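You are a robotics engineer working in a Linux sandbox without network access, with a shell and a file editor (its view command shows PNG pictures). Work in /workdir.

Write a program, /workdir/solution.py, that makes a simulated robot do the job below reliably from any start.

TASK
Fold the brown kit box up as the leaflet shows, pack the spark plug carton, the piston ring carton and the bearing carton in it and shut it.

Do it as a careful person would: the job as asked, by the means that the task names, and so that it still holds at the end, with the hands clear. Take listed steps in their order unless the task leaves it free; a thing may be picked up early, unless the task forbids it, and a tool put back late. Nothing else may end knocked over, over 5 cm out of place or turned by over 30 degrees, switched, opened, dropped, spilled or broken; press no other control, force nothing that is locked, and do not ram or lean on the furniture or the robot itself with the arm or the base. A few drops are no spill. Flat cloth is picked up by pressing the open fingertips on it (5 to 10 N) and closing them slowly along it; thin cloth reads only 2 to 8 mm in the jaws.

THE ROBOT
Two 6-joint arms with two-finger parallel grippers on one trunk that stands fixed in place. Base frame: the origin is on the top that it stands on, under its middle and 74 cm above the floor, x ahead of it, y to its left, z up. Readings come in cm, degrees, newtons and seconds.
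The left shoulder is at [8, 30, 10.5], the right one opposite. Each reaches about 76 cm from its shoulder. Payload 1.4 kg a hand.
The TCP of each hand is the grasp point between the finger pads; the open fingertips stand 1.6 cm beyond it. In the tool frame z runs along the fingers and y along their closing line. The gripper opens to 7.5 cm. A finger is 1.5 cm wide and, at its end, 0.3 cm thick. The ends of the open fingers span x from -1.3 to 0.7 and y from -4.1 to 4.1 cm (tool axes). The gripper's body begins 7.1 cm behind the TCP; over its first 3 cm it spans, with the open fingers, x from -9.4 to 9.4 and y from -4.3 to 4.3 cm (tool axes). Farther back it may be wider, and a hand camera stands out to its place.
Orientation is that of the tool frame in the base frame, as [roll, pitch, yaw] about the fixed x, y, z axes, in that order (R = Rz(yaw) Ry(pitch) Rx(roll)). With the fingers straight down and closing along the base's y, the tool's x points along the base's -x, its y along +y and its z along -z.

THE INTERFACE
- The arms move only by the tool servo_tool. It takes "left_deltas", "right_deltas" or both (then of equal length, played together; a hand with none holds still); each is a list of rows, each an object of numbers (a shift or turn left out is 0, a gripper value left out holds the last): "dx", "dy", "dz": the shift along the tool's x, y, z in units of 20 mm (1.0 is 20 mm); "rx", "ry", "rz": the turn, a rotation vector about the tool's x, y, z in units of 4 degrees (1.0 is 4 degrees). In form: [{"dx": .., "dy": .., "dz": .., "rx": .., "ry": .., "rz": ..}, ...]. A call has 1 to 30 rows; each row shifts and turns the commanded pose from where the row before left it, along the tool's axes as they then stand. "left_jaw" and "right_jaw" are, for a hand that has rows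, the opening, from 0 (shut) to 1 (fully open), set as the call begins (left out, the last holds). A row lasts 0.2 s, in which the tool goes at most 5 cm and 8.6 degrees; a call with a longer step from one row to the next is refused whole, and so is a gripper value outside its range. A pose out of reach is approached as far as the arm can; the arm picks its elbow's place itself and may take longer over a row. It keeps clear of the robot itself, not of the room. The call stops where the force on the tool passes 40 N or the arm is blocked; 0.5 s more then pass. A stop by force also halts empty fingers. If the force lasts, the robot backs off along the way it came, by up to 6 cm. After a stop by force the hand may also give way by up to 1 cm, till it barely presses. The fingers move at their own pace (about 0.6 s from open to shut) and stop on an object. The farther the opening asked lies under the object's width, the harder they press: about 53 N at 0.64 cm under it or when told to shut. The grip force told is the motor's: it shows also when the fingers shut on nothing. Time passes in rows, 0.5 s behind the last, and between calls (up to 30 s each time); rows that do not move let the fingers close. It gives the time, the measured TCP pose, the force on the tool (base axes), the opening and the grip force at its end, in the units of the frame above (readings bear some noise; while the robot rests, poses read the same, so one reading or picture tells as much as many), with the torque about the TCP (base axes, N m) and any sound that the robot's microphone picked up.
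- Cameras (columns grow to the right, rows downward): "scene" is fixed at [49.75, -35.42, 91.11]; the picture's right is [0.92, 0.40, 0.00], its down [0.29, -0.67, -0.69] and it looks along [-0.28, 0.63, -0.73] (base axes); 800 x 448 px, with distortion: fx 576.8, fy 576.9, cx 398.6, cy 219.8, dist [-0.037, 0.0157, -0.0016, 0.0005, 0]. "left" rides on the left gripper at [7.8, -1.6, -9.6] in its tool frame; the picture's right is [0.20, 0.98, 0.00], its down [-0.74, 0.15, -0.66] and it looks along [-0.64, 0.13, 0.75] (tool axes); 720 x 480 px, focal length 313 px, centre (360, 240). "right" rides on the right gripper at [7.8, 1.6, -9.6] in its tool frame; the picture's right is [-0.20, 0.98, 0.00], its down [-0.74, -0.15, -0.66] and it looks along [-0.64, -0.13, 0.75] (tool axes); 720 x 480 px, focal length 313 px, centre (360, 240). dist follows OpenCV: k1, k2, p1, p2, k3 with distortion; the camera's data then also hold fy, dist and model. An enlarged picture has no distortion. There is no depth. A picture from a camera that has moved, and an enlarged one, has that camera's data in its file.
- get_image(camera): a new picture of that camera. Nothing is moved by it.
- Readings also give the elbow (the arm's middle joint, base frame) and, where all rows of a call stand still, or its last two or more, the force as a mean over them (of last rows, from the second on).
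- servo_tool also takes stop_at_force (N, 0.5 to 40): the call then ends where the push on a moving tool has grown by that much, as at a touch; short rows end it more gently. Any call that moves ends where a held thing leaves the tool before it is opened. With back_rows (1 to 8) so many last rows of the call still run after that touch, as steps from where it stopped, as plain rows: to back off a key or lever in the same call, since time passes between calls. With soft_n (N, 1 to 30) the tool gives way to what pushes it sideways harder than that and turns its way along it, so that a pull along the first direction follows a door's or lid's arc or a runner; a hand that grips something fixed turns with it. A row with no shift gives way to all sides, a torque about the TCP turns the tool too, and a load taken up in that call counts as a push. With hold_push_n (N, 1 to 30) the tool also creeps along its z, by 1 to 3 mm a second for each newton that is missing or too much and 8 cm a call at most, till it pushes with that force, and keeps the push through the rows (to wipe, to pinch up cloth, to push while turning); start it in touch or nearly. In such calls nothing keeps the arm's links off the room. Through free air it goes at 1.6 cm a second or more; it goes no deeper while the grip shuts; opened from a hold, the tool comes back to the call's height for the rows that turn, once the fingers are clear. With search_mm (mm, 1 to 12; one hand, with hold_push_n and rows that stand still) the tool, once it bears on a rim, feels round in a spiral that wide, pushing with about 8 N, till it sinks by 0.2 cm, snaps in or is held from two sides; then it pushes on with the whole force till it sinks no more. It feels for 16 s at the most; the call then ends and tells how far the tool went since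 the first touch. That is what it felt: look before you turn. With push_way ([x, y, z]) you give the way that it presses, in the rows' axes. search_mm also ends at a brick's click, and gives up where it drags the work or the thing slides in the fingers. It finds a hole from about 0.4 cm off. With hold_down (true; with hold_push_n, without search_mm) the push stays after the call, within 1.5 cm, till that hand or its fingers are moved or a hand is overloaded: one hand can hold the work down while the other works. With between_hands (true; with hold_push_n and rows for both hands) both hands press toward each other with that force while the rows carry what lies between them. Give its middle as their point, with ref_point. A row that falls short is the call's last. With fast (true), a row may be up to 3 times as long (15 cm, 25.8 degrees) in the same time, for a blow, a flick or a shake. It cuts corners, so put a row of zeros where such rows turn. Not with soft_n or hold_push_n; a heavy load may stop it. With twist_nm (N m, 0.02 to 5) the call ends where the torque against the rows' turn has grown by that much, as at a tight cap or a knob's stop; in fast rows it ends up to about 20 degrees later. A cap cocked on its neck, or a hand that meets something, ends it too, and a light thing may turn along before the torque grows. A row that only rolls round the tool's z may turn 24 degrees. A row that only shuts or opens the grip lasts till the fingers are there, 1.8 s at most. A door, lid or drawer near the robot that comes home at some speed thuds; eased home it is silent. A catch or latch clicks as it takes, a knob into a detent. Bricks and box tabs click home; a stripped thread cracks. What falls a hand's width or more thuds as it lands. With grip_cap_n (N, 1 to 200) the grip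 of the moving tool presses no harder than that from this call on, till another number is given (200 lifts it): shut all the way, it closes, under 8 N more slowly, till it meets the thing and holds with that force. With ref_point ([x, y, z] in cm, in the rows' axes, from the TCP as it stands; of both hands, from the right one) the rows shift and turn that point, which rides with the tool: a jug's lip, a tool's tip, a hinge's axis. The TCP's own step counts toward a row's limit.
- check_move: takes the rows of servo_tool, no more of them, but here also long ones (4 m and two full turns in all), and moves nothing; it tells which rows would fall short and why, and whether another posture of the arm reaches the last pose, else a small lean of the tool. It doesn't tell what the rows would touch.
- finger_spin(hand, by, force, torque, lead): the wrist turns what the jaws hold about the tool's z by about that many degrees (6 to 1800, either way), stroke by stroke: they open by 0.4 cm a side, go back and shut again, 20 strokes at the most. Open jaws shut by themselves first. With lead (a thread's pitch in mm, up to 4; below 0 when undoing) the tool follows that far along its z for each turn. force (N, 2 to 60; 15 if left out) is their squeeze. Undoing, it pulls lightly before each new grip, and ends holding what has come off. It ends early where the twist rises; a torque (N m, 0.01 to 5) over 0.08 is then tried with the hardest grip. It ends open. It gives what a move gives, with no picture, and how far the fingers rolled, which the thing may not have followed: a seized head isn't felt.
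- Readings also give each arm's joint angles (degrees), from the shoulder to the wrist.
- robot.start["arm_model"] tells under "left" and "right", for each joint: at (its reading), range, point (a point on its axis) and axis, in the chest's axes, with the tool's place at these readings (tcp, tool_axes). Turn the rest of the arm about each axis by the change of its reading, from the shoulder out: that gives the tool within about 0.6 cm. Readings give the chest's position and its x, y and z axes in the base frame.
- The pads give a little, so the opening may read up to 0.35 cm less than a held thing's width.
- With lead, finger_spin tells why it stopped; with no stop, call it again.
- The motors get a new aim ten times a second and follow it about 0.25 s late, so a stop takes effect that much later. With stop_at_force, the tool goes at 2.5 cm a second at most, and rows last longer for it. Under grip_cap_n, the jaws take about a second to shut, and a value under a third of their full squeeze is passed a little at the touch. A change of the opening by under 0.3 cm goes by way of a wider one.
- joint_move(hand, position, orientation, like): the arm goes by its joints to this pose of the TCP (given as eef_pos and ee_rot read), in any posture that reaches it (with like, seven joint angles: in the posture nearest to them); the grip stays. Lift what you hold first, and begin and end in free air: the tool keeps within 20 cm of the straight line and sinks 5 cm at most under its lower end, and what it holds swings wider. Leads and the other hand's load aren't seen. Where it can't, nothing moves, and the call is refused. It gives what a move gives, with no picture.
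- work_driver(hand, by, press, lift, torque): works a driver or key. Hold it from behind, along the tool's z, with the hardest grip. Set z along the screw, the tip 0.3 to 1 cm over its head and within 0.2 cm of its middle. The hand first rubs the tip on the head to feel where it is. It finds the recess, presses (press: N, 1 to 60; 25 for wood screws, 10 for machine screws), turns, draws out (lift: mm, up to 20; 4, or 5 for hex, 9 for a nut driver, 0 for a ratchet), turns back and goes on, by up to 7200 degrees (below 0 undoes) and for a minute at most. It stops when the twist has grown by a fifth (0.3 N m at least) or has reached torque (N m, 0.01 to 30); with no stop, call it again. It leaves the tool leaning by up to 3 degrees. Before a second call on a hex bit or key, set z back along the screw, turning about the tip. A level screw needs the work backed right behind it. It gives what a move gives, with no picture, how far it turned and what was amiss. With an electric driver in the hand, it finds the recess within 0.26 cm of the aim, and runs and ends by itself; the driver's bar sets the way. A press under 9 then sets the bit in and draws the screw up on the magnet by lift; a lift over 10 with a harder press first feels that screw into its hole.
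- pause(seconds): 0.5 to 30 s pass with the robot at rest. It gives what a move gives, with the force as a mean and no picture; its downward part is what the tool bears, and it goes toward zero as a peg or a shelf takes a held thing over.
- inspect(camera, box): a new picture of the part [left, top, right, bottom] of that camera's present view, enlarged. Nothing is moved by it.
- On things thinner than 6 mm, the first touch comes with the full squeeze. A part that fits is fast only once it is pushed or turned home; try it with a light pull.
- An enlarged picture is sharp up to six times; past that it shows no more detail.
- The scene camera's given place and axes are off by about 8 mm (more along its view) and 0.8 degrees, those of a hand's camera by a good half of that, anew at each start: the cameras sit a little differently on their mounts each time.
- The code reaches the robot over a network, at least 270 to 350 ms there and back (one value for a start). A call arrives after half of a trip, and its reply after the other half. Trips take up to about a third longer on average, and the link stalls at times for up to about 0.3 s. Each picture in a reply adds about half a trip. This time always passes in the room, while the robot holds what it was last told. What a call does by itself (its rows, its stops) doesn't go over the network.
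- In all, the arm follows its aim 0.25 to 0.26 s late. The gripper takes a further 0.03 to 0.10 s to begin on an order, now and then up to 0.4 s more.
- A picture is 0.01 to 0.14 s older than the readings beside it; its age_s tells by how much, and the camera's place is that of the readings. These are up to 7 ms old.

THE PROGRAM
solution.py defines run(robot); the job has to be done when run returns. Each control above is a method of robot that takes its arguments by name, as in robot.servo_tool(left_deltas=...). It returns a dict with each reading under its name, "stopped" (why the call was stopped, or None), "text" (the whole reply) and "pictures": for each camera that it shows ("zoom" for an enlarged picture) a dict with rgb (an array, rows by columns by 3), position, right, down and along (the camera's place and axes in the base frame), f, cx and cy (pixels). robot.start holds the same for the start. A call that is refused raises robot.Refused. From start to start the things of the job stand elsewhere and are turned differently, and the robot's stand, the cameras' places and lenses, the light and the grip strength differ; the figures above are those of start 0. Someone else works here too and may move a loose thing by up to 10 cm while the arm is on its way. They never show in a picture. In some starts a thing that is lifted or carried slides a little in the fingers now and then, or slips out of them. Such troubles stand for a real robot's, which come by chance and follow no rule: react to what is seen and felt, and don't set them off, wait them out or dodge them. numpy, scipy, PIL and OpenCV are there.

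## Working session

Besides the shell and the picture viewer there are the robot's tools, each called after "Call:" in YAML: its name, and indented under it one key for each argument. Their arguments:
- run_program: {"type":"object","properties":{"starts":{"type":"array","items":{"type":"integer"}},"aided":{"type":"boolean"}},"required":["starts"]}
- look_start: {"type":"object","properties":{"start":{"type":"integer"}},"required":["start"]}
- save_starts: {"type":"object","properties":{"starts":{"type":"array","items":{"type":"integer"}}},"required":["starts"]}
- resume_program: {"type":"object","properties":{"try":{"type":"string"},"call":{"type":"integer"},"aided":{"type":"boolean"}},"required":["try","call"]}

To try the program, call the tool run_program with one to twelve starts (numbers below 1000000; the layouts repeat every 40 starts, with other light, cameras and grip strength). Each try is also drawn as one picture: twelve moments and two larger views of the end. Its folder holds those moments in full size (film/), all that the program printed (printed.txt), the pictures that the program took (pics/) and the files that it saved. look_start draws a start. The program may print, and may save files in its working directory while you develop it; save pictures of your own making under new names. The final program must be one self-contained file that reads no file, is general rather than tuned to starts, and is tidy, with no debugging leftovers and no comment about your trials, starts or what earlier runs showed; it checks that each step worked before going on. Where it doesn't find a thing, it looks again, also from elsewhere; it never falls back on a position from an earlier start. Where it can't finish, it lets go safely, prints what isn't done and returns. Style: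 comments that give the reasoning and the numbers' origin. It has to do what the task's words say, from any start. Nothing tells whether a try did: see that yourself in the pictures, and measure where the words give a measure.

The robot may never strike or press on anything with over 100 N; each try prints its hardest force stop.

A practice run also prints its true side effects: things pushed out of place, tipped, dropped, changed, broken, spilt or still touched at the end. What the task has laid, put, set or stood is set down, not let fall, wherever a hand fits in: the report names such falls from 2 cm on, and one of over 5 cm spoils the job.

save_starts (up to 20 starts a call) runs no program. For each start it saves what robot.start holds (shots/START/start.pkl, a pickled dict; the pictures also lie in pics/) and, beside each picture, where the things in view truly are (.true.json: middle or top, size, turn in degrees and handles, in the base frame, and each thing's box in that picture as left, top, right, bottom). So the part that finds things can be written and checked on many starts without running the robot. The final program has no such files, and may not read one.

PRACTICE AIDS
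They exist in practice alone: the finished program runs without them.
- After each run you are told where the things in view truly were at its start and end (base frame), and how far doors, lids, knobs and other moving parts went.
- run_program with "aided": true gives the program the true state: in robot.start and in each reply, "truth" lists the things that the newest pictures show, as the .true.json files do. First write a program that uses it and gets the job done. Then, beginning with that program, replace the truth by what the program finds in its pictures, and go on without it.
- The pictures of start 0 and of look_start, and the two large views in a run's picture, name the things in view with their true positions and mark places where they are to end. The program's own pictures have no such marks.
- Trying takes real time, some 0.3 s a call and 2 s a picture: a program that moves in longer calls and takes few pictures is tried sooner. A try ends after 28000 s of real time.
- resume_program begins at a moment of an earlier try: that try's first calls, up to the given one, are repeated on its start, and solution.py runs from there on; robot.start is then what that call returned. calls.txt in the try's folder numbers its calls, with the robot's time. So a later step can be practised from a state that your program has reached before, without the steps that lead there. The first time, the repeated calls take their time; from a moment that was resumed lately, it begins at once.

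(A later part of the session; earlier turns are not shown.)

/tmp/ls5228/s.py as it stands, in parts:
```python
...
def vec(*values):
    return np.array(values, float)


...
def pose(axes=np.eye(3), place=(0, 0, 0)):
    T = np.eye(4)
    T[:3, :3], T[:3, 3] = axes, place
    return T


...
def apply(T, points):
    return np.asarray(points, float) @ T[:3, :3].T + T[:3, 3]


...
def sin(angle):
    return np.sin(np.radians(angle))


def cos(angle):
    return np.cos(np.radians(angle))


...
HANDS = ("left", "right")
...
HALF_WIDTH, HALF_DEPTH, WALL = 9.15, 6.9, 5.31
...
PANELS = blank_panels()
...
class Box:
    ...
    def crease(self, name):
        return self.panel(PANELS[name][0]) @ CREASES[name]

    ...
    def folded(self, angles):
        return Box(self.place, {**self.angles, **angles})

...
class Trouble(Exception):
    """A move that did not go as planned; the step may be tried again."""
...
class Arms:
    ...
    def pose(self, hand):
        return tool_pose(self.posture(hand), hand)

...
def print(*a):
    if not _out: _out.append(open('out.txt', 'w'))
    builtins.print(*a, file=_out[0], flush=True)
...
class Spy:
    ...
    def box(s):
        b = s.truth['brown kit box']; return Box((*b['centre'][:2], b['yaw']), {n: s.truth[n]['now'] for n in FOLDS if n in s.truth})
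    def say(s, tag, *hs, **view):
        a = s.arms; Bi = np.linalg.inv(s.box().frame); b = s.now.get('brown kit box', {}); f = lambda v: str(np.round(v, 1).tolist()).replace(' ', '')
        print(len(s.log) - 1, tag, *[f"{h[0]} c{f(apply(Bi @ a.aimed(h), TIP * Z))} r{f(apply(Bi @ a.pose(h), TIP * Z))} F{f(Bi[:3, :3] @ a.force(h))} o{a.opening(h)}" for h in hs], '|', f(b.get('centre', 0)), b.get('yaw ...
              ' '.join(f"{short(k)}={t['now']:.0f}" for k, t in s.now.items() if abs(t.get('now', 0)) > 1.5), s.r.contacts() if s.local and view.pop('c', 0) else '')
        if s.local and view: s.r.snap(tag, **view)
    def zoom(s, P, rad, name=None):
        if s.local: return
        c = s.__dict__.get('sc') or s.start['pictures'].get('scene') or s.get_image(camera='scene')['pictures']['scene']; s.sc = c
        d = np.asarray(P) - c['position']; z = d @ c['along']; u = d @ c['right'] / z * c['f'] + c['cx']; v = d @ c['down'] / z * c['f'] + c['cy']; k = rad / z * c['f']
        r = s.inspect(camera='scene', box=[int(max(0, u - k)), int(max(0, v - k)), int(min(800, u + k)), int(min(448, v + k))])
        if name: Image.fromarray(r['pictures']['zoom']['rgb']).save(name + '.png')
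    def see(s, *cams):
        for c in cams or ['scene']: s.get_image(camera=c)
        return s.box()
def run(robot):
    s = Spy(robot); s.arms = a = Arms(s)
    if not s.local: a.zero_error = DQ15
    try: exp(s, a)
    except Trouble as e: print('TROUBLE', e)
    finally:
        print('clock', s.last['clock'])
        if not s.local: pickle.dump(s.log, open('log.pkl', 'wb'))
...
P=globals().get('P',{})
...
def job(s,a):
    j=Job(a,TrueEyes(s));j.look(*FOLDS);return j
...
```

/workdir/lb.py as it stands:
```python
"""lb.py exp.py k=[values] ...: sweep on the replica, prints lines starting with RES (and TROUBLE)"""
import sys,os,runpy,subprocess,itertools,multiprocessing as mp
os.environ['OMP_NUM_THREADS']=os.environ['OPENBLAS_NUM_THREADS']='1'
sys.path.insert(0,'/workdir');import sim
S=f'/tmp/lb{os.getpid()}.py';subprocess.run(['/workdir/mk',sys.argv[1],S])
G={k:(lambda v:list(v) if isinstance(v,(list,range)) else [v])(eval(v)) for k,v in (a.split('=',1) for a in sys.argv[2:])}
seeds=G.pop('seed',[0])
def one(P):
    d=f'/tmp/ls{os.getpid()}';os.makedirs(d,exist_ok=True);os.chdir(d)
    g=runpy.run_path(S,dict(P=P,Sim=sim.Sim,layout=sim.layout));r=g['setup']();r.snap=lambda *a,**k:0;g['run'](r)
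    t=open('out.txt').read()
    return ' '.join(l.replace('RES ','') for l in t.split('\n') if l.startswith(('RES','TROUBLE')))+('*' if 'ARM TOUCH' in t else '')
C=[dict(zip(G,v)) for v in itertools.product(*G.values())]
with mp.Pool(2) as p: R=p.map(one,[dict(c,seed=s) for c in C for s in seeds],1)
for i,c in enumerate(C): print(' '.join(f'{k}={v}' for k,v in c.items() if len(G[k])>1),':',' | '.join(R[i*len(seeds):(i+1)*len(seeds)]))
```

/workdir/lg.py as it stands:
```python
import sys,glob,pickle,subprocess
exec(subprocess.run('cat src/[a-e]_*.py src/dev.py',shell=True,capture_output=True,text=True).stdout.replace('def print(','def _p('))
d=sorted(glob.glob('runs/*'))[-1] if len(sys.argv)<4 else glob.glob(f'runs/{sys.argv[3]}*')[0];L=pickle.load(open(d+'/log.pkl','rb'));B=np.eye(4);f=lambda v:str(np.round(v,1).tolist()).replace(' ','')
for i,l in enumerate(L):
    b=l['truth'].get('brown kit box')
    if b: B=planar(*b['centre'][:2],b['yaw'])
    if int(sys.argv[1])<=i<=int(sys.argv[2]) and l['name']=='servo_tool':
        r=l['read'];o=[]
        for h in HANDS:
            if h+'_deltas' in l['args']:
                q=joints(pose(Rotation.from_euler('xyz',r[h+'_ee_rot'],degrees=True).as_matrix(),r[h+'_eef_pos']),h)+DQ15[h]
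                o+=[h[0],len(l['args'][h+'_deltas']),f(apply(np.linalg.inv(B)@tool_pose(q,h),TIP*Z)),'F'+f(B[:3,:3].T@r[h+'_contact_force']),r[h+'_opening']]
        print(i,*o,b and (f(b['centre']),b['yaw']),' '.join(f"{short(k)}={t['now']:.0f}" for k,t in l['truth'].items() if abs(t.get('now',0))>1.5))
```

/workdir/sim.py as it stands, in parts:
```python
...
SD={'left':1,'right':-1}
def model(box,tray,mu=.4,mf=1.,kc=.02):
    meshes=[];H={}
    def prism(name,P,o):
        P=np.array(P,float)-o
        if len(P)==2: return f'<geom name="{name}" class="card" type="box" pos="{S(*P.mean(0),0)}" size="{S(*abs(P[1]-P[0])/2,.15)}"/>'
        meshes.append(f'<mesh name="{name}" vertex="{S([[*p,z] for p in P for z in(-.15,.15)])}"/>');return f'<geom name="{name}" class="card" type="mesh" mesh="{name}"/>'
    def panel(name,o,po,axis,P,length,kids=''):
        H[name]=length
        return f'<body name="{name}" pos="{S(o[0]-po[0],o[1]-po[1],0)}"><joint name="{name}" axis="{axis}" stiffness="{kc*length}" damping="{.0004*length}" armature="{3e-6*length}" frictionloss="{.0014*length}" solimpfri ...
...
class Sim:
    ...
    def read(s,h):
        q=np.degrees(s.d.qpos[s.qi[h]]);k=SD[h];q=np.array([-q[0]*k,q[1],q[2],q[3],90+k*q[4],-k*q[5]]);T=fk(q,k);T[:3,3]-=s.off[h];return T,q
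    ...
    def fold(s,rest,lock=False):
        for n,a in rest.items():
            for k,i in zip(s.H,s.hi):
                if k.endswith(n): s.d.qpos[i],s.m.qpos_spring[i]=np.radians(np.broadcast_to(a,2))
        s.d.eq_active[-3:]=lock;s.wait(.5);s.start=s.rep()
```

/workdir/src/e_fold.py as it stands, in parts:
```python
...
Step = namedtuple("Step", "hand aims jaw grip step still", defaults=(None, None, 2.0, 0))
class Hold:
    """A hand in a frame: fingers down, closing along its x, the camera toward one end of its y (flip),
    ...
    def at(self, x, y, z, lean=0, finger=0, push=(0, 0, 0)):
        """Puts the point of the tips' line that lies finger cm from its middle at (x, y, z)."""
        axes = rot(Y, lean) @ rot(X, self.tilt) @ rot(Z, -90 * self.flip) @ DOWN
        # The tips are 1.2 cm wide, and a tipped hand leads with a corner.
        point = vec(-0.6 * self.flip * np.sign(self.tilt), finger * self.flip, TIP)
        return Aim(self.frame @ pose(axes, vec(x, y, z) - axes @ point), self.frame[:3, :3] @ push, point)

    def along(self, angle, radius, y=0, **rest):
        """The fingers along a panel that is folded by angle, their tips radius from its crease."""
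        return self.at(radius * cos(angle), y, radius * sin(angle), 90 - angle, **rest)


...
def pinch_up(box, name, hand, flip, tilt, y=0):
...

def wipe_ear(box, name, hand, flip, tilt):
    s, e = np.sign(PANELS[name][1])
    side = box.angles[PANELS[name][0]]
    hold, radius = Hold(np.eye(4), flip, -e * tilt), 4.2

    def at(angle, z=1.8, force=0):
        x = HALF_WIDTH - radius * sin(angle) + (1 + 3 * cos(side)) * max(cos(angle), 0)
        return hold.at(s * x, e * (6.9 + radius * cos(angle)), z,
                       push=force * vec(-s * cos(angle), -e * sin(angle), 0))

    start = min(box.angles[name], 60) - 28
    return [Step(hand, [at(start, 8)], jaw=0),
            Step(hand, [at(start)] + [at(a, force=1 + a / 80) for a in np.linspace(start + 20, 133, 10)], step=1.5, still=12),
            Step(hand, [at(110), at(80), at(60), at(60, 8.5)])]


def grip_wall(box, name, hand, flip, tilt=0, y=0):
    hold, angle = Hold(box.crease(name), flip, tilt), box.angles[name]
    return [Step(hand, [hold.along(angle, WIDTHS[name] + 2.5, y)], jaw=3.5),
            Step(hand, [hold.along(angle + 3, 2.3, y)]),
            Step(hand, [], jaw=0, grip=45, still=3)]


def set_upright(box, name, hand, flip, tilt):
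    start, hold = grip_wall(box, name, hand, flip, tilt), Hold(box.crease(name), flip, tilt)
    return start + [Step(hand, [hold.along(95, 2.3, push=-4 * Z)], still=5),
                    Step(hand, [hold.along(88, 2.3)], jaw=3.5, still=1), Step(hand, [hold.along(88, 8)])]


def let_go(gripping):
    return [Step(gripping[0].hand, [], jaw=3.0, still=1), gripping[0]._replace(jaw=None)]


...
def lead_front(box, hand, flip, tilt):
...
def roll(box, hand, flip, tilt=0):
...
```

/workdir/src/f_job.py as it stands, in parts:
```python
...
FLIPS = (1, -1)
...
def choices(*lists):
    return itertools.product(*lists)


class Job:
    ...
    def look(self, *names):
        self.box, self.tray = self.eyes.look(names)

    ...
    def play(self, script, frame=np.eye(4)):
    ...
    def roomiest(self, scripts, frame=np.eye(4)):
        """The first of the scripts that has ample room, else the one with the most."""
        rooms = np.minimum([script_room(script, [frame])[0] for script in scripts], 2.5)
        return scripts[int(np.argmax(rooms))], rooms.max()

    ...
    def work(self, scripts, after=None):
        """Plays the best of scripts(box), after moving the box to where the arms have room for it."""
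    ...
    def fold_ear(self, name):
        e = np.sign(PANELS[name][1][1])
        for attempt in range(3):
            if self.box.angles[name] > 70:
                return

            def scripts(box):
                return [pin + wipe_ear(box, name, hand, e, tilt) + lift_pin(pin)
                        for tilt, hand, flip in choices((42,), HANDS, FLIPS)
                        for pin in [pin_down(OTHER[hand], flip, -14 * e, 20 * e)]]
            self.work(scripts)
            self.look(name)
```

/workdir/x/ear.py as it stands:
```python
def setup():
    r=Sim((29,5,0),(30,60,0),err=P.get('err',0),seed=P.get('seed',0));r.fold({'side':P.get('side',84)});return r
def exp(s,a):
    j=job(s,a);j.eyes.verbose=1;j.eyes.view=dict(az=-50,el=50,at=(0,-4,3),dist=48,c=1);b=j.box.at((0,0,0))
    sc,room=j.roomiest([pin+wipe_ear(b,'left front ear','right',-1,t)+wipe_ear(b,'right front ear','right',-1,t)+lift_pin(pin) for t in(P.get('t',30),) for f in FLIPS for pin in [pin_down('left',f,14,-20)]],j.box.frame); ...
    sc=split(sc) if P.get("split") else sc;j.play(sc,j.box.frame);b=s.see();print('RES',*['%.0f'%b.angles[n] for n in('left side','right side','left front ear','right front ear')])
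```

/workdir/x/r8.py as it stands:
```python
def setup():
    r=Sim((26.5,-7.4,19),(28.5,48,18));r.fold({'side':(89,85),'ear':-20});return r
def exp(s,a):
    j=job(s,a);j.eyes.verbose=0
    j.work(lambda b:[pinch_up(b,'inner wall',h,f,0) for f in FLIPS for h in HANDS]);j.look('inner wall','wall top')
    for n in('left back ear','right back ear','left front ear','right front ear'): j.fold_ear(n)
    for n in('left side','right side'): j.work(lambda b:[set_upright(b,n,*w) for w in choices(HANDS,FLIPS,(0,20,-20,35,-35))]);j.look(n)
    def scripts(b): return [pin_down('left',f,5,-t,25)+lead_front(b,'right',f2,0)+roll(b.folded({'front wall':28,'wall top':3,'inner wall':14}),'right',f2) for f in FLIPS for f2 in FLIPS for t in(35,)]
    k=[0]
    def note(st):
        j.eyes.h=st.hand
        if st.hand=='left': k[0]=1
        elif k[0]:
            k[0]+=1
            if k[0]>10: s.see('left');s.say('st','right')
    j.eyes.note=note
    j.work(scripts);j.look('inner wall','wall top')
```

```bash
cd /workdir; ./pr | cut -c1-200; tail -1 $(ls -d runs/* | tail -1)/calls.txt
```

```text
3 look | [26.5,-7.4,0.2] 19.0  rs=90 lbe=-16 rfe=-24 ls=88 rbe=-24 
11 look | [26.9,-6.9,0.2] 16.0  rs=78 rfe=-22 ls=88 lfe=-16 iw=6 rbe=-23 
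goal [28. -4. 10.] [3.98] here 0.7
19 look | [27.3,-4.6,0.2] 10.0  rs=78 lbe=-16 ls=89 lfe=-16 iw=6 rbe=-20 
29 look | [28.1,-4.2,0.2] 7.0  rs=82 lbe=4 rfe=-22 ls=89 lfe=-16 iw=5 rbe=-20 
36 look | [29.4,-4.0,0.2] 2.0  rs=83 lbe=6 rfe=-22 ls=89 lfe=-16 iw=5 
43 look | [30.1,-3.9,0.2] 0.0  rs=84 lbe=12 rfe=-22 ls=89 lfe=-16 iw=5 rbe=-20 
51 look | [30.1,-3.9,0.2] 0.0  rs=78 lbe=12 rfe=-22 lfe=-16 iw=5 rbe=85 
goal [28.  2. 10.] [4.09] here 0.8
59 look | [27.5,2.0,0.2] 9.0  rs=78 lbe=12 ls=89 lfe=-16 iw=5 rbe=85 
67 look | [28.8,2.5,0.2] 13.0  wt=3 lbe=12 ls=89 lfe=2 iw=5 rbe=84 
74 look | [30.0,3.1,0.2] 17.0  wt=3 lbe=11 ls=89 lfe=3 iw=5 rbe=84 
goal [28.  2. 10.] [4.42] here 2.5
81 look | [27.6,1.9,0.2] 10.0  rs=80 wt=3 lbe=11 rfe=-21 ls=89 lfe=3 iw=5 rbe=84 
88 look | [28.9,2.6,0.2] 14.0  wt=3 lbe=11 ls=89 lfe=5 iw=6 rbe=84 
96 look | [28.9,2.6,0.2] 14.0  rs=78 wt=3 lbe=11 rfe=87 iw=6 rbe=84 
104 look | [28.5,2.4,0.2] 14.0  rs=78 wt=3 lbe=11 rfe=87 ls=89 lfe=5 iw=6 rbe=84 
111 look | [27.6,2.5,0.2] 14.0  rs=91 wt=3 lbe=11 rfe=87 ls=89 lfe=5 iw=6 rbe=84 
124 st r c[-0.1,-11.1,6.6] r[-0.1,-11.0,6.5] F[-2.3,1.8,0.2] o4.82 | [27.6,2.5,0.1] 14.0  iw=29 wt=5 rbe=84 fw=6 rfe=87 lbe=12 lfe=13 ls=69 rs=91 
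126 st r c[-0.3,-7.2,3.4] r[-0.4,-7.1,3.5] F[-4.0,-1.3,-0.7] o4.82 | [27.6,2.5,0.1] 14.0  fw=6 wt=5 rfe=87 rbe=84 iw=29 lbe=12 lfe=13 ls=69 rs=91 
128 st r c[-0.1,-6.1,2.9] r[-0.1,-6.1,3.1] F[-1.6,-0.9,-1.0] o4.82 | [27.6,2.5,0.1] 14.0  fw=6 rfe=87 rbe=84 wt=5 iw=29 lbe=12 lfe=13 rs=91 ls=69 
130 st r c[0.3,-4.8,2.1] r[0.3,-4.7,2.4] F[-2.4,-3.6,-0.7] o3.17 | [27.6,2.5,0.1] 14.0  fw=6 rfe=87 rbe=84 wt=5 lbe=12 rs=91 iw=29 lfe=13 ls=69 
132 st r c[0.5,-4.2,1.9] r[0.6,-4.1,2.2] F[-2.0,-1.5,-0.3] o0.65 | [27.6,2.5,0.1] 14.0  rfe=87 fw=6 rbe=84 wt=5 rs=91 lbe=12 iw=29 ls=69 lfe=13 
134 st r c[-0.0,-6.6,2.4] r[-0.1,-6.6,2.6] F[2.4,1.3,-0.5] o3.02 | [27.6,2.5,0.1] 14.0  fw=6 rfe=87 rbe=84 wt=5 iw=29 lbe=12 lfe=13 rs=91 ls=69 
136 st r c[-0.0,-6.6,8.6] r[0.0,-6.7,8.8] F[1.1,1.3,-0.8] o3.02 | [27.6,2.5,0.1] 14.0  rbe=84 lbe=12 rfe=87 fw=6 ls=69 wt=5 rs=91 iw=29 lfe=13 
137 look | [27.6,2.5,0.1] 14.0  rs=91 wt=5 fw=6 lbe=12 rfe=87 ls=69 lfe=13 iw=29 rbe=84 
clock 525.0
242 525.7 s get_image
```

```bash
cd /workdir && python3 - <<'E'
s=open('src/e_fold.py').read()
a=s.index('def set_upright');b=s.index('def let_go')
s=s[:a]+'''def set_wall(box, name, angle, hand, flip, tilt):
    start, hold = grip_wall(box, name, hand, flip, tilt), Hold(box.crease(name), flip, tilt)
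    return start + [Step(hand, [hold.along(angle, 2.3, push=-3 * Z)], still=2),
                    Step(hand, [hold.along(angle, 2.3)], jaw=3.5, still=1), Step(hand, [hold.along(angle, 8)])]


'''+s[b:]
open('src/e_fold.py','w').write(s)
s=open('x/r8.py').read()
a=s.index('    j.work(lambda b:[pinch');b=s.index('    def scripts')
s=s[:a]+'''    def setw(n,v): j.work(lambda b:[set_wall(b,n,v,*w) for w in choices(HANDS,FLIPS,(0,20,-20,35,-35))]);j.look(n)
    for n in('left side','right side'): setw(n,68)
    for n in('left back ear','right back ear','left front ear','right front ear'): j.fold_ear(n)
    j.work(lambda b:[pinch_up(b,'inner wall',h,f,0,2.2*f) for f in FLIPS for h in HANDS]);j.look('inner wall','wall top')
    for n in('left side','right side'): setw(n,94)
'''+s[b:]
open('x/r8.py','w').write(s)
s=open('src/f_job.py').read()
s=s.replace("""        for attempt in range(3):
            if self.box.angles[name] > 70:
                return
""","""        for attempt in range(3):
            if self.box.angles[name] > 70:
                return
            if attempt == 2:
                raise Trouble(name)
""")
open('src/f_job.py','w').write(s)
E
python3 - <<'E'
import subprocess
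exec(subprocess.run('cd /workdir;cat src/[a-e]_*.py',shell=True,capture_output=True,text=True).stdout)
print(Hold(np.eye(4),1).at(0,0,0).pose.round(2))
E
cat out.txt; ./mk x/r8.py
```

```text
[[-0.   1.   0.   0. ]
 [ 1.   0.   0.   0. ]
 [ 0.   0.  -1.   1.6]
 [ 0.   0.   0.   1. ]]cat: out.txt: No such file or directory
```

Call:
resume_program:
  try: "034_start15"
  call: 105
  aided: true

```text
start 15: the program ran to its end; ended at 314 s after 40 calls; force stops 0; side effects: kit tray was pushed out of place; picture: runs/036_start15/film.png
truly, at the start (base frame, cm): brown kit box middle [27.0, -10.2, 0.2], turned 138.0 degrees; spark plug carton middle [29.8, 34.4, 1.5], turned 13.0 degrees; brown kit box inside top [26.8, -10.3, 0.3], turned 138.0 degrees; piston ring carton middle [31.6, 26.9, 1.3], turned 13.0 degrees; bearing carton middle [33.6, 18.7, 1.4], turned 13.0 degrees; spares tray middle [31.7, 26.5, 0.5], turned 13.0 degrees; brown kit box left back ear middle [29.3, -25.2, 0.2], turned to 0.0 degrees (shut 90.0, open 0.0); brown kit box left side middle [35.7, -18.2, 0.2], turned to -0.0 degrees (shut 90.0, open 0.0); brown kit box left lid wing middle [22.1, -31.4, 0.2], turned to 0.0 degrees (shut 90.0, open 0.0); brown kit box left front ear middle [42.1, -11.1, 0.2], turned to -0.0 degrees (shut 90.0, open 0.0); brown kit box back wall middle [20.5, -17.3, 0.2], turned to -0.0 degrees (shut 90.0, open 0.0); brown kit box lid middle [14.4, -24.0, 0.2], turned to 0.0 degrees (shut 90.0, open 0.0); brown kit box front wall middle [33.4, -3.1, 0.2], turned to -0.0 degrees (shut 90.0, open 0.0); brown kit box inner wall middle [37.4, 1.3, 0.2], turned to 0.0 degrees (shut 90.0, open 0.0); brown kit box right front ear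 middle [24.6, 4.7, 0.2], turned to -0.0 degrees (shut 90.0, open 0.0); brown kit box wall top middle [35.4, -0.9, 0.2], turned to -0.0 degrees (shut 90.0, open 0.0)
truly, at the end (base frame, cm): brown kit box middle [30.9, -6.6, 0.2], turned 7.0 degrees; spark plug carton middle [26.0, 55.6, 1.5], turned 18.0 degrees; brown kit box inside top [30.8, -6.4, 0.3], turned 7.0 degrees; piston ring carton middle [28.4, 48.2, 1.3], turned 18.0 degrees; bearing carton middle [30.9, 40.2, 1.4], turned 18.0 degrees; brown kit box left back ear middle [20.7, 1.7, 2.8], turned to 3.0 degrees (shut 90.0, open 0.0); brown kit box wall top middle [32.4, -19.1, 0.2], turned to -0.6 degrees (shut 90.0, open 0.0); brown kit box inner wall middle [32.7, -22.0, 0.2], turned to 0.6 degrees (shut 90.0, open 0.0); brown kit box front wall middle [32.0, -16.1, 0.2], turned to -0.1 degrees (shut 90.0, open 0.0); brown kit box left side middle [21.7, -7.7, 2.8], turned to 88.7 degrees (shut 90.0, open 0.0); brown kit box left front ear middle [22.2, -17.2, 2.8], turned to -12.2 degrees (shut 90.0, open 0.0); brown kit box back wall middle [29.7, 2.9, 0.2], turned to 0.1 degrees (shut 90.0, open 0.0); brown kit box right front ear middle [42.4, -14.6, 2.6], turned to -18.5 degrees (shut 90.0, open 0.0); brown kit box lid middle [28.6, 11.9, 0.2], turned to -0.0 degrees (shut 90.0, open 0.0); brown kit box right side middle [40.4, -5.5, 2.8], turned to 79.7 degrees (shut 90.0, open 0.0); brown kit box right back ear middle [40.2, 3.9, 2.6], turned to -19.3 degrees (shut 90.0, open 0.0)
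truly, parts that move: brown kit box left back ear turns from 90 (shut) to 0 (open) degrees: 0 at the start, -16.5 to 14 on the way, 3 at the end; brown kit box left side turns from 90 (shut) to 0 (open) degrees: -0 at the start, -0 to 115.2 on the way, 88.7 at the end; brown kit box left lid wing turns from 90 (shut) to 0 (open) degrees: 0 at the start, 0 to 0.5 on the way, 0.5 at the end; brown kit box left front ear turns from 90 (shut) to 0 (open) degrees: -0 at the start, -16.2 to -0 on the way, -12.2 at the end; brown kit box back wall turns from 90 (shut) to 0 (open) degrees: -0 at the start, -4.9 to 0.1 on the way, 0.1 at the end; brown kit box lid turns from 90 (shut) to 0 (open) degrees: 0 at the start, -0.1 to 3.2 on the way, -0 at the end; brown kit box front wall turns from 90 (shut) to 0 (open) degrees: -0 at the start, -0.1 to 1.5 on the way, -0.1 at the end; brown kit box inner wall turns from 90 (shut) to 0 (open) degrees: 0 at the start, 0 to 0.9 on the way, 0.6 at the end
```

```bash
cd /workdir; ./pr | cut -c1-200; tail -1 $(ls -d runs/* | tail -1)/calls.txt
```

```text
3 look | [26.5,-7.4,0.2] 19.0  rfe=-24 lbe=-16 rbe=-24 ls=88 rs=90 
10 look | [26.4,-7.6,0.2] 19.0  rfe=-24 lbe=-12 rbe=-24 ls=71 lfe=-12 rs=90 
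17 look | [26.4,-8.0,0.2] 19.0  rfe=-18 lbe=-12 rbe=-20 ls=71 lfe=-12 rs=76 
goal [30. -7. 10.] [4.32] here -0.4
24 look | [29.8,-6.8,0.2] 10.0  rfe=-18 lbe=-12 rbe=-19 ls=74 lfe=-12 rs=77 
33 look | [30.1,-6.8,0.2] 9.0  rfe=-18 lbe=2 rbe=-19 ls=89 lfe=-12 rs=80 
40 look | [30.9,-6.6,0.2] 7.0  rfe=-18 lbe=3 rbe=-19 ls=89 lfe=-12 rs=80 
TROUBLE left back ear
clock 313.7
145 314.0 s get_image
```

```bash
cd /workdir && python3 lg.py 25 40; python3 - <<'E'
s=open('src/e_fold.py').read()
a=s.index('def wipe_ear');b=s.index('def grip_wall')
s=s[:a]+'''def wipe_ear(box, name, hand, flip, tilt):
    s, e = np.sign(PANELS[name][1])
    side = box.angles[PANELS[name][0]]
    hold, radius, opening = Hold(np.eye(4), flip, -e * tilt), 4.2, P.get('op', 4.5)

    def at(angle, z=P.get('z', 1.5), force=0):
        x = HALF_WIDTH - radius * sin(angle) + (0.3 + 3 * cos(side)) * max(cos(angle), 0)
        return hold.at(s * x, e * (6.9 + radius * cos(angle)), z + radius * cos(side) * max(sin(angle), 0), s * P.get('lean', 12) * np.clip((100 - angle) / 50, 0, 1),
                       s * opening / 2, force * vec(-s * cos(angle), -e * sin(angle), 0))

    start = min(box.angles[name], 60) - 24
    return [Step(hand, [at(start, 7.5)], jaw=opening),
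            Step(hand, [at(start)] + [at(a, force=1 + a / 80) for a in np.linspace(start + 20, 133, 10)], step=1.5, still=12),
            Step(hand, [at(110), at(80), at(65), at(65, 7.5)])]


'''+s[b:]
open('src/e_fold.py','w').write(s)
s=open('x/ear.py').read()
s=s.replace("seed=P.get('seed',0));r.fold({'side':P.get('side',84)})","seed=P.get('seed',0),mu=P.get('mu',.8));r.fold({'side':(P.get('side',89),85),'ear':-18})").replace("P.get('t',30)","P.get('t',42)").replace('(29,5,0)','(28,3,10)')
open('x/ear.py','w').write(s)
E
time python3 lb.py x/ear.py 'lean=[0,12]' 'op=[0,4.5]' err=.25 'seed=range(4)'
```

```text
25 r 26 [0.1,-13.4,8.4] F[0.6,-0.6,1.1] 0.61 ('[29.8,-6.8,0.2]', 10.0) rs=77 rbe=-19 rfe=-18 lfe=-12 ls=74
26 r 10 [-0.2,-13.5,0.1] F[-1.2,-0.7,22.7] 0.61 ('[29.8,-6.8,0.2]', 10.0) rs=77 rbe=-19 lfe=-12 rfe=-18 ls=74
27 l 8 [-13.1,9.8,8.5] F[-0.2,-2.6,1.1] 0.0 ('[29.8,-6.8,0.2]', 10.0) lbe=-12 lfe=-12 rfe=-18 ls=74 rs=77
28 l 30 [-8.0,3.8,2.0] F[-1.3,2.4,-0.1] 0.0 ('[30.0,-6.9,0.2]', 10.0) lbe=3 ls=115 lfe=-12 rfe=-18 rs=80
29 l 9 [-7.1,8.5,8.9] F[-0.2,0.4,-0.7] 0.0 ('[30.2,-6.8,0.2]', 9.0) lbe=2 lfe=-12 rfe=-18 ls=89 rs=80
30 r 5 [-0.1,-13.2,8.5] F[-0.2,-0.5,-1.4] 0.61 ('[30.1,-6.8,0.2]', 9.0) lbe=2 ls=89 lfe=-12 rfe=-18 rs=80
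34 r 3 [0.2,-13.3,8.4] F[-0.8,0.4,0.5] 0.61 ('[30.1,-6.8,0.2]', 9.0) lbe=2 ls=89 lfe=-12 rfe=-18 rs=80 rbe=-19
35 r 10 [-0.2,-13.5,0.1] F[-0.5,-0.6,21.2] 0.61 ('[30.1,-6.8,0.2]', 9.0) lbe=2 lfe=-12 rfe=-18 ls=89 rs=80 rbe=-19
36 l 4 [-11.7,10.3,8.5] F[1.0,-0.7,2.0] 0.0 ('[30.1,-6.8,0.2]', 9.0) lbe=2 lfe=-12 rfe=-18 ls=89 rs=80
37 l 28 [-8.2,4.0,1.8] F[-2.0,2.6,0.3] 0.0 ('[30.2,-6.8,0.3]', 9.0) lbe=14 ls=113 lfe=-12 bw=-5 rfe=-18 lid=3 rs=80 rbe=-19
38 l 9 [-7.4,8.3,8.9] F[-0.5,-0.5,-1.9] 0.0 ('[30.9,-6.6,0.2]', 7.0) lbe=3 lfe=-12 rfe=-18 ls=89 rs=80 rbe=-19
39 r 5 [-0.5,-13.2,8.5] F[-0.9,0.5,-1.5] 0.61 ('[30.9,-6.6,0.2]', 7.0) lbe=3 ls=89 lfe=-12 rfe=-18 rs=80 rbe=-19
lean=0 op=0 : 89 89 21 11 | 88 88 23 -4 | 88 88 25 -10 | 89 88 20 6
lean=0 op=4.5 : 88 87 84 83 | 86 88 86 85 | 87 87 86 85 | 88 88 85 83
lean=12 op=0 : 84 88 83 84 | 87 87 81 84 | 88 89 61 81 | 84 88 84 83
lean=12 op=4.5 : 84 87 84 83 | 85 86 85 84 | 87 86 82 85 | 84 87 85 83
real	1m17.274s
user	2m27.896s
sys	0m0.212s
```

```bash
cd /workdir && sed -i "s/P.get('op', 4.5)/4.5/; s/P.get('z', 1.5)/1.5/; s/P.get('lean', 12)/8/" src/e_fold.py; sed -i "s/def model(box,tray,mu=.4/def model(box,tray,mu=.8/" sim.py; sed -i "/setw(n,68)/d" x/r8.py; ./mk x/r8.py
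```

```text
(no output)
```

Call:
resume_program:
  try: "034_start15"
  call: 105
  aided: true

```text
start 15: the program ran to its end; ended at 432 s after 92 calls; force stops 0; side effects: kit tray was pushed out of place; kit box is still touched; picture: runs/037_start15/film.png
truly, at the start (base frame, cm): brown kit box middle [27.0, -10.2, 0.2], turned 138.0 degrees; spark plug carton middle [29.8, 34.4, 1.5], turned 13.0 degrees; brown kit box inside top [26.8, -10.3, 0.3], turned 138.0 degrees; piston ring carton middle [31.6, 26.9, 1.3], turned 13.0 degrees; bearing carton middle [33.6, 18.7, 1.4], turned 13.0 degrees; spares tray middle [31.7, 26.5, 0.5], turned 13.0 degrees; brown kit box left back ear middle [29.3, -25.2, 0.2], turned to 0.0 degrees (shut 90.0, open 0.0); brown kit box left side middle [35.7, -18.2, 0.2], turned to -0.0 degrees (shut 90.0, open 0.0); brown kit box left lid wing middle [22.1, -31.4, 0.2], turned to 0.0 degrees (shut 90.0, open 0.0); brown kit box left front ear middle [42.1, -11.1, 0.2], turned to -0.0 degrees (shut 90.0, open 0.0); brown kit box back wall middle [20.5, -17.3, 0.2], turned to -0.0 degrees (shut 90.0, open 0.0); brown kit box lid middle [14.4, -24.0, 0.2], turned to 0.0 degrees (shut 90.0, open 0.0); brown kit box front wall middle [33.4, -3.1, 0.2], turned to -0.0 degrees (shut 90.0, open 0.0); brown kit box inner wall middle [37.4, 1.3, 0.2], turned to 0.0 degrees (shut 90.0, open 0.0); brown kit box right front ear middle [24.6, 4.7, 0.2], turned to -0.0 degrees (shut 90.0, open 0.0); brown kit box wall top middle [35.4, -0.9, 0.2], turned to -0.0 degrees (shut 90.0, open 0.0)
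truly, at the end (base frame, cm): brown kit box middle [24.5, -5.8, 0.1], turned 2.0 degrees; spark plug carton middle [26.0, 55.6, 1.5], turned 18.0 degrees; brown kit box inside top [24.5, -5.7, 0.3], turned 2.0 degrees; piston ring carton middle [28.4, 48.2, 1.3], turned 18.0 degrees; bearing carton middle [30.9, 40.2, 1.4], turned 18.0 degrees; brown kit box back wall middle [24.2, 3.7, 0.1], turned to 0.2 degrees (shut 90.0, open 0.0); brown kit box left back ear middle [18.0, 1.0, 2.9], turned to 81.7 degrees (shut 90.0, open 0.0); brown kit box right back ear middle [30.5, 1.3, 2.8], turned to 83.0 degrees (shut 90.0, open 0.0); brown kit box right front ear middle [30.9, -12.4, 2.8], turned to 86.4 degrees (shut 90.0, open 0.0); brown kit box left front ear middle [18.4, -12.9, 2.9], turned to 83.8 degrees (shut 90.0, open 0.0); brown kit box left side middle [15.3, -6.1, 2.8], turned to 88.7 degrees (shut 90.0, open 0.0); brown kit box front wall middle [24.7, -15.4, 0.5], turned to 7.6 degrees (shut 90.0, open 0.0); brown kit box wall top middle [24.8, -18.3, 0.9], turned to 5.5 degrees (shut 90.0, open 0.0); brown kit box right side middle [33.6, -5.6, 2.8], turned to 90.4 degrees (shut 90.0, open 0.0); brown kit box inner wall middle [24.9, -20.7, 2.6], turned to 24.1 degrees (shut 90.0, open 0.0); brown kit box lid middle [24.0, 12.8, 0.2], turned to -0.0 degrees (shut 90.0, open 0.0)
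truly, parts that move: brown kit box left back ear turns from 90 (shut) to 0 (open) degrees: 0 at the start, -16.5 to 147.2 on the way, 81.7 at the end; brown kit box left side turns from 90 (shut) to 0 (open) degrees: -0 at the start, -0 to 92 on the way, 88.7 at the end; brown kit box left lid wing turns from 90 (shut) to 0 (open) degrees: 0 at the start, 0 to 0.5 on the way, 0.5 at the end; brown kit box left front ear turns from 90 (shut) to 0 (open) degrees: -0 at the start, -16.2 to 151.4 on the way, 83.8 at the end; brown kit box back wall turns from 90 (shut) to 0 (open) degrees: -0 at the start, -0.3 to 0.2 on the way, 0.2 at the end; brown kit box lid turns from 90 (shut) to 0 (open) degrees: 0 at the start, 0 to 0.2 on the way, -0 at the end; brown kit box front wall turns from 90 (shut) to 0 (open) degrees: -0 at the start, -0.1 to 33.9 on the way, 7.6 at the end; brown kit box inner wall turns from 90 (shut) to 0 (open) degrees: 0 at the start, -0.9 to 50.3 on the way, 24.1 at the end
```

```bash
cd /workdir; ./pr | cut -c1-200; tail -1 $(ls -d runs/* | tail -1)/calls.txt
```

```text
3 look | [26.5,-7.4,0.2] 19.0  rbe=-24 lbe=-16 rfe=-24 ls=88 rs=90 
12 look | [26.5,-7.4,0.2] 19.0  rbe=-24 lbe=82 rfe=-24 lfe=-16 ls=76 rs=90 
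20 look | [26.5,-7.4,0.2] 19.0  rbe=84 lbe=82 rfe=-24 lfe=-16 rs=80 
28 look | [26.5,-7.4,0.2] 19.0  rbe=84 lbe=82 lfe=85 ls=79 
goal [24. -7. 10.] [3.49] here 0.4
36 look | [23.5,-7.0,0.2] 10.0  rbe=83 lbe=82 rfe=-24 lfe=84 ls=79 rs=82 
43 look | [23.5,-7.0,0.2] 10.0  rbe=83 lbe=82 rfe=86 lfe=84 rs=78 
51 look | [25.5,-5.7,0.2] 2.0  rbe=83 lbe=82 rfe=86 lfe=84 wt=2 ls=79 rs=91 
59 look | [25.4,-5.9,0.2] 2.0  rbe=83 lbe=82 rfe=86 lfe=84 wt=2 ls=90 rs=91 
66 look | [24.5,-5.9,0.2] 2.0  rbe=83 lbe=82 rfe=86 lfe=84 wt=2 ls=89 rs=91 
79 st r c[-0.1,-11.3,6.6] r[-0.2,-11.1,6.7] F[-0.7,0.9,0.2] o4.75 | [24.5,-5.8,0.1] 2.0  lbe=82 iw=24 wt=6 rbe=83 fw=8 rfe=86 lfe=84 ls=89 rs=90 
81 st r c[-0.3,-7.3,3.7] r[-0.4,-7.2,3.9] F[-2.6,-0.8,-1.0] o4.75 | [24.5,-5.8,0.1] 2.0  fw=8 lbe=82 wt=6 lfe=84 rfe=86 rbe=83 iw=24 ls=89 rs=90 
83 st r c[-0.0,-6.3,3.2] r[-0.1,-6.3,3.3] F[-1.3,-0.9,-0.8] o4.75 | [24.5,-5.8,0.1] 2.0  fw=8 lbe=82 rfe=86 lfe=84 rbe=83 wt=6 iw=24 ls=89 rs=90 
85 st r c[0.5,-5.0,2.5] r[0.4,-5.0,2.7] F[-2.1,-1.8,-1.0] o3.37 | [24.5,-5.8,0.1] 2.0  lbe=82 fw=8 rfe=86 rbe=83 lfe=84 wt=6 rs=90 iw=24 ls=89 
87 st r c[0.8,-4.4,2.1] r[0.7,-4.3,2.3] F[-1.7,-1.5,-0.6] o0.41 | [24.5,-5.8,0.1] 2.0  lbe=82 rfe=86 fw=8 rbe=83 lfe=84 wt=6 rs=90 ls=89 iw=24 
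89 st r c[-0.0,-6.7,2.5] r[-0.1,-6.6,2.7] F[1.3,1.4,0.1] o3.02 | [24.5,-5.8,0.1] 2.0  fw=8 lbe=82 rfe=86 lfe=84 wt=6 rbe=83 iw=24 ls=89 rs=90 
91 st r c[-0.0,-6.7,8.6] r[0.0,-6.7,8.9] F[-0.6,0.1,-0.8] o3.02 | [24.5,-5.8,0.1] 2.0  lbe=82 rbe=83 rfe=86 lfe=84 ls=89 fw=8 wt=6 rs=90 iw=24 
92 look | [24.5,-5.8,0.1] 2.0  rbe=83 lbe=82 rfe=86 lfe=84 wt=6 fw=8 ls=89 iw=24 rs=90 
clock 430.9
197 431.7 s get_image
```

```bash
cd /workdir && python3 lg.py 44 50; python3 lg.py 80 86 031;  python3 lg.py 3 10 035; python3 lg.py 0 22 027
```

```text
44 l 14 [17.5,39.4,14.8] F[-1.7,0.2,-0.6] 0.67 ('[23.5,-7.0,0.2]', 10.0) rfe=86 lfe=84 rs=78 rbe=83 ls=79 lbe=82
45 r 19 [-2.1,-15.1,3.5] F[-0.6,-0.6,1.4] 7.51 ('[23.5,-7.0,0.2]', 10.0) lfe=84 rfe=86 ls=79 rs=78 lbe=82 rbe=83
46 r 9 [-2.5,-15.2,-0.2] F[0.2,6.1,27.6] 7.43 ('[23.5,-7.0,0.2]', 10.0) lfe=84 rfe=86 ls=79 rs=78 lbe=82 rbe=83
47 r 7 [-2.3,-14.8,-0.1] F[0.8,-3.8,26.4] 6.91 ('[23.5,-7.3,0.2]', 10.0) lfe=84 rfe=86 ls=79 rs=78 lbe=82 rbe=83
48 r 14 [-2.4,-12.8,0.8] F[-6.4,-0.6,24.8] 1.85 ('[25.5,-5.6,0.2]', 3.0) wt=3 lfe=84 rfe=102 ls=79 rs=92 lbe=82 rbe=83
49 r 6 [-2.4,-16.4,2.6] F[1.2,1.5,-0.3] 7.49 ('[25.5,-5.7,0.2]', 2.0) wt=2 lfe=84 rfe=86 ls=79 rs=91 lbe=82 rbe=83
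50 r 3 [-2.5,-16.3,5.2] F[-1.8,1.0,-1.0] 7.49 ('[25.5,-5.7,0.2]', 2.0) wt=2 lfe=84 rfe=86 ls=79 rs=91 lbe=82 rbe=83
80 l 14 [10.2,41.4,15.2] F[-1.4,0.3,-0.7] 0.59 ('[28.3,-7.3,0.2]', 7.0) rfe=84 rs=72 lfe=81 rbe=80 ls=73 lbe=80
81 r 21 [0.1,-14.9,3.7] F[0.3,-0.1,0.7] 7.49 ('[28.3,-7.3,0.2]', 7.0) rfe=84 lfe=81 rs=72 ls=73 rbe=80 lbe=80
82 r 10 [0.0,-15.2,-0.1] F[0.0,2.5,27.0] 7.43 ('[28.3,-7.3,0.2]', 7.0) rfe=84 lfe=81 rs=72 ls=73 rbe=80 lbe=80
83 r 7 [0.0,-14.9,-0.1] F[-0.5,-2.4,26.5] 7.04 ('[28.3,-7.5,0.2]', 7.0) rfe=84 lfe=81 rs=72 ls=73 rbe=80 lbe=80
84 r 13 [0.1,-14.4,1.9] F[-0.5,-4.7,20.7] 5.17 ('[28.3,-7.3,0.2]', 7.0) iw=35 wt=12 lfe=80 rfe=135 rs=67 ls=73 rbe=79 lbe=80
85 r 6 [-0.2,-16.0,2.9] F[1.6,1.1,0.6] 7.51 ('[28.1,-6.2,0.2]', 7.0) iw=13 wt=2 lfe=80 rfe=100 rs=67 ls=73 lbe=80 rbe=79
86 r 3 [0.1,-15.9,5.6] F[2.1,2.1,-0.1] 7.51 ('[28.1,-6.2,0.2]', 7.0) iw=13 wt=2 rfe=84 lfe=80 rs=68 ls=73 rbe=79 lbe=80
4 l 14 [20.6,37.6,14.9] F[1.2,-0.3,0.9] 4.01 ('[26.5,-7.4,0.2]', 19.0) lfe=-16 rfe=-24 ls=88 rbe=-24
5 r 7 [0.1,-14.8,3.6] F[-0.4,-0.4,0.9] 7.45 ('[26.5,-7.4,0.2]', 19.0) rfe=-24 lfe=-16 rs=90 ls=88 rbe=-24 lbe=-16
6 r 10 [-0.1,-15.1,-0.2] F[0.3,4.1,29.0] 7.4 ('[26.5,-7.4,0.2]', 19.0) lfe=-16 rfe=-24 rs=90 ls=88 rbe=-24 lbe=-16
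7 r 7 [-0.2,-14.8,-0.2] F[0.5,-0.8,27.8] 7.13 ('[26.6,-7.5,0.2]', 19.0) lfe=-16 rfe=-24 rs=90 ls=88 rbe=-24 lbe=-16
8 r 11 [0.6,-13.0,1.5] F[-4.0,-4.4,26.3] 4.39 ('[27.0,-6.8,0.2]', 17.0) iw=6 rfe=-24 lfe=-16 rs=80 ls=88 rbe=-24 lbe=-16
9 r 6 [0.5,-15.2,2.5] F[0.9,1.7,1.0] 7.51 ('[26.9,-6.9,0.2]', 16.0) iw=6 rfe=-22 lfe=-16 rs=78 ls=88 rbe=-23 lbe=-16
10 r 3 [0.2,-15.2,5.3] F[-0.4,0.2,-0.9] 7.51 ('[26.9,-6.9,0.2]', 16.0) iw=6 lfe=-16 rfe=-22 rs=78 ls=88 rbe=-23
4 r 7 [-11.6,-0.1,3.8] F[-0.5,-1.7,-0.2] 7.51 ('[26.2,-11.6,0.2]', 148.0) 
5 r 11 [-11.5,-0.2,-0.2] F[1.6,-0.8,27.1] 7.47 ('[26.2,-11.6,0.2]', 148.0) 
6 r 7 [-11.1,-0.3,-0.1] F[-0.8,-0.2,24.7] 6.79 ('[26.4,-11.7,0.2]', 148.0) 
7 r 10 [-10.2,-0.5,2.0] F[-3.9,-1.1,23.2] 5.58 ('[26.2,-11.7,0.2]', 148.0) ls=49
8 r 6 [-12.0,0.1,2.8] F[0.1,-0.9,-1.0] 7.51 ('[25.5,-11.5,0.2]', 149.0) ls=22
9 r 3 [-12.0,-0.1,5.6] F[1.5,2.3,-0.1] 7.51 ('[25.5,-11.5,0.2]', 149.0) ls=22
11 r 12 [-18.8,16.1,15.4] F[-0.8,-1.4,-1.4] 7.51 ('[25.5,-11.5,0.2]', 149.0) ls=22
12 l 20 [12.0,-7.2,4.3] F[1.2,-2.0,0.2] 7.51 ('[25.5,-11.5,0.2]', 149.0) ls=22
13 l 11 [12.3,-7.6,-0.2] F[-3.0,4.3,9.9] 7.51 ('[24.8,-10.2,0.2]', 143.0) ls=22
14 l 7 [12.5,-7.4,4.2] F[-0.3,-0.7,-0.7] 7.51 ('[24.8,-10.2,0.2]', 143.0) ls=22
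16 l 12 [20.1,-41.2,15.4] F[-0.8,-0.3,-0.4] 7.51 ('[24.8,-10.2,0.2]', 143.0) ls=22
17 r 12 [-14.3,2.4,5.7] F[-0.3,-0.7,1.1] 3.01 ('[24.8,-10.2,0.2]', 143.0) ls=22
18 r 6 [-11.8,2.5,1.3] F[-2.8,-0.6,0.0] 3.01 ('[24.4,-9.9,0.2]', 144.0) ls=22
19 r 6 [-12.1,2.3,2.8] F[1.0,1.5,5.4] 0.23 ('[23.6,-9.3,0.2]', 143.0) ls=48
20 r 20 [-6.1,2.1,2.8] F[0.3,-0.7,4.9] 0.32 ('[26.0,-10.3,0.2]', 141.0) ls=142 lbe=-9 lfe=-9
21 r 11 [-9.8,2.3,4.2] F[1.5,2.2,0.5] 0.23 ('[25.8,-10.0,0.2]', 142.0) ls=84
22 r 2 [-9.5,2.5,4.1] F[0.6,1.1,0.7] 3.02 ('[25.7,-10.0,0.2]', 142.0) ls=76
```

```bash
cd /workdir && cat > x/r9.py <<'E'
def exp(s,a):
    j=job(s,a);k=[1];j.park=lambda h:0
    def note(st):
        k[0]+=1
        if k[0]>4: s.see('left');s.say('st','right')
    j.eyes.note=note;b=j.box.at((0,0,0))
    sc,room=j.roomiest([lead_front(b,'right',f2,0)+roll(b.folded({'front wall':28,'wall top':6,'inner wall':22}),'right',f2) for f2 in FLIPS],j.box.frame)
    j.play(sc,j.box.frame);j.look('inner wall','wall top');s.zoom(apply(j.box.frame,(0,0,4)),18,'z')
E
./mk x/r9.py
```

```text
(no output)
```

Call:
resume_program:
  try: "037_start15"
  call: 197
  aided: true

```text
start 15: the program ran to its end; ended at 472 s after 34 calls; force stops 0; side effects: kit tray was pushed out of place; kit box is still touched; picture: runs/038_start15/film.png
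truly, at the start (base frame, cm): brown kit box middle [27.0, -10.2, 0.2], turned 138.0 degrees; spark plug carton middle [29.8, 34.4, 1.5], turned 13.0 degrees; brown kit box inside top [26.8, -10.3, 0.3], turned 138.0 degrees; piston ring carton middle [31.6, 26.9, 1.3], turned 13.0 degrees; bearing carton middle [33.6, 18.7, 1.4], turned 13.0 degrees; spares tray middle [31.7, 26.5, 0.5], turned 13.0 degrees; brown kit box left back ear middle [29.3, -25.2, 0.2], turned to 0.0 degrees (shut 90.0, open 0.0); brown kit box left side middle [35.7, -18.2, 0.2], turned to -0.0 degrees (shut 90.0, open 0.0); brown kit box left lid wing middle [22.1, -31.4, 0.2], turned to 0.0 degrees (shut 90.0, open 0.0); brown kit box left front ear middle [42.1, -11.1, 0.2], turned to -0.0 degrees (shut 90.0, open 0.0); brown kit box back wall middle [20.5, -17.3, 0.2], turned to -0.0 degrees (shut 90.0, open 0.0); brown kit box lid middle [14.4, -24.0, 0.2], turned to 0.0 degrees (shut 90.0, open 0.0); brown kit box front wall middle [33.4, -3.1, 0.2], turned to -0.0 degrees (shut 90.0, open 0.0); brown kit box inner wall middle [37.4, 1.3, 0.2], turned to 0.0 degrees (shut 90.0, open 0.0); brown kit box right front ear middle [24.6, 4.7, 0.2], turned to -0.0 degrees (shut 90.0, open 0.0); brown kit box wall top middle [35.4, -0.9, 0.2], turned to -0.0 degrees (shut 90.0, open 0.0)
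truly, at the end (base frame, cm): brown kit box middle [24.5, -5.8, 0.1], turned 2.0 degrees; spark plug carton middle [26.0, 55.6, 1.5], turned 18.0 degrees; brown kit box inside top [24.5, -5.7, 0.3], turned 2.0 degrees; piston ring carton middle [28.4, 48.2, 1.3], turned 18.0 degrees; bearing carton middle [30.9, 40.2, 1.4], turned 18.0 degrees; brown kit box back wall middle [24.2, 3.7, 0.2], turned to 0.4 degrees (shut 90.0, open 0.0); brown kit box inner wall middle [24.7, -14.4, 6.6], turned to 69.5 degrees (shut 90.0, open 0.0); brown kit box left back ear middle [17.9, 1.0, 2.9], turned to 81.6 degrees (shut 90.0, open 0.0); brown kit box wall top middle [24.8, -16.3, 4.6], turned to 19.7 degrees (shut 90.0, open 0.0); brown kit box right back ear middle [30.6, 1.3, 2.8], turned to 82.9 degrees (shut 90.0, open 0.0); brown kit box front wall middle [24.7, -14.5, 2.2], turned to 50.2 degrees (shut 90.0, open 0.0); brown kit box right front ear middle [30.9, -12.4, 2.9], turned to 86.5 degrees (shut 90.0, open 0.0); brown kit box left front ear middle [18.3, -12.8, 2.9], turned to 84.9 degrees (shut 90.0, open 0.0); brown kit box left side middle [15.2, -6.1, 2.8], turned to 87.2 degrees (shut 90.0, open 0.0); brown kit box right side middle [33.7, -5.6, 2.8], turned to 89.0 degrees (shut 90.0, open 0.0); brown kit box lid middle [24.0, 12.8, 0.2], turned to -0.5 degrees (shut 90.0, open 0.0)
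truly, parts that move: brown kit box left back ear turns from 90 (shut) to 0 (open) degrees: 0 at the start, -16.5 to 147.2 on the way, 81.6 at the end; brown kit box left side turns from 90 (shut) to 0 (open) degrees: -0 at the start, -0 to 92 on the way, 87.2 at the end; brown kit box left lid wing turns from 90 (shut) to 0 (open) degrees: 0 at the start, 0 to 0.5 on the way, 0.5 at the end; brown kit box left front ear turns from 90 (shut) to 0 (open) degrees: -0 at the start, -16.2 to 151.4 on the way, 84.9 at the end; brown kit box back wall turns from 90 (shut) to 0 (open) degrees: -0 at the start, -0.3 to 5.6 on the way, 0.4 at the end; brown kit box lid turns from 90 (shut) to 0 (open) degrees: 0 at the start, -0.5 to 0.2 on the way, -0.5 at the end; brown kit box front wall turns from 90 (shut) to 0 (open) degrees: -0 at the start, -0.1 to 90.5 on the way, 50.2 at the end; brown kit box inner wall turns from 90 (shut) to 0 (open) degrees: 0 at the start, -0.9 to 127 on the way, 69.5 at the end
```

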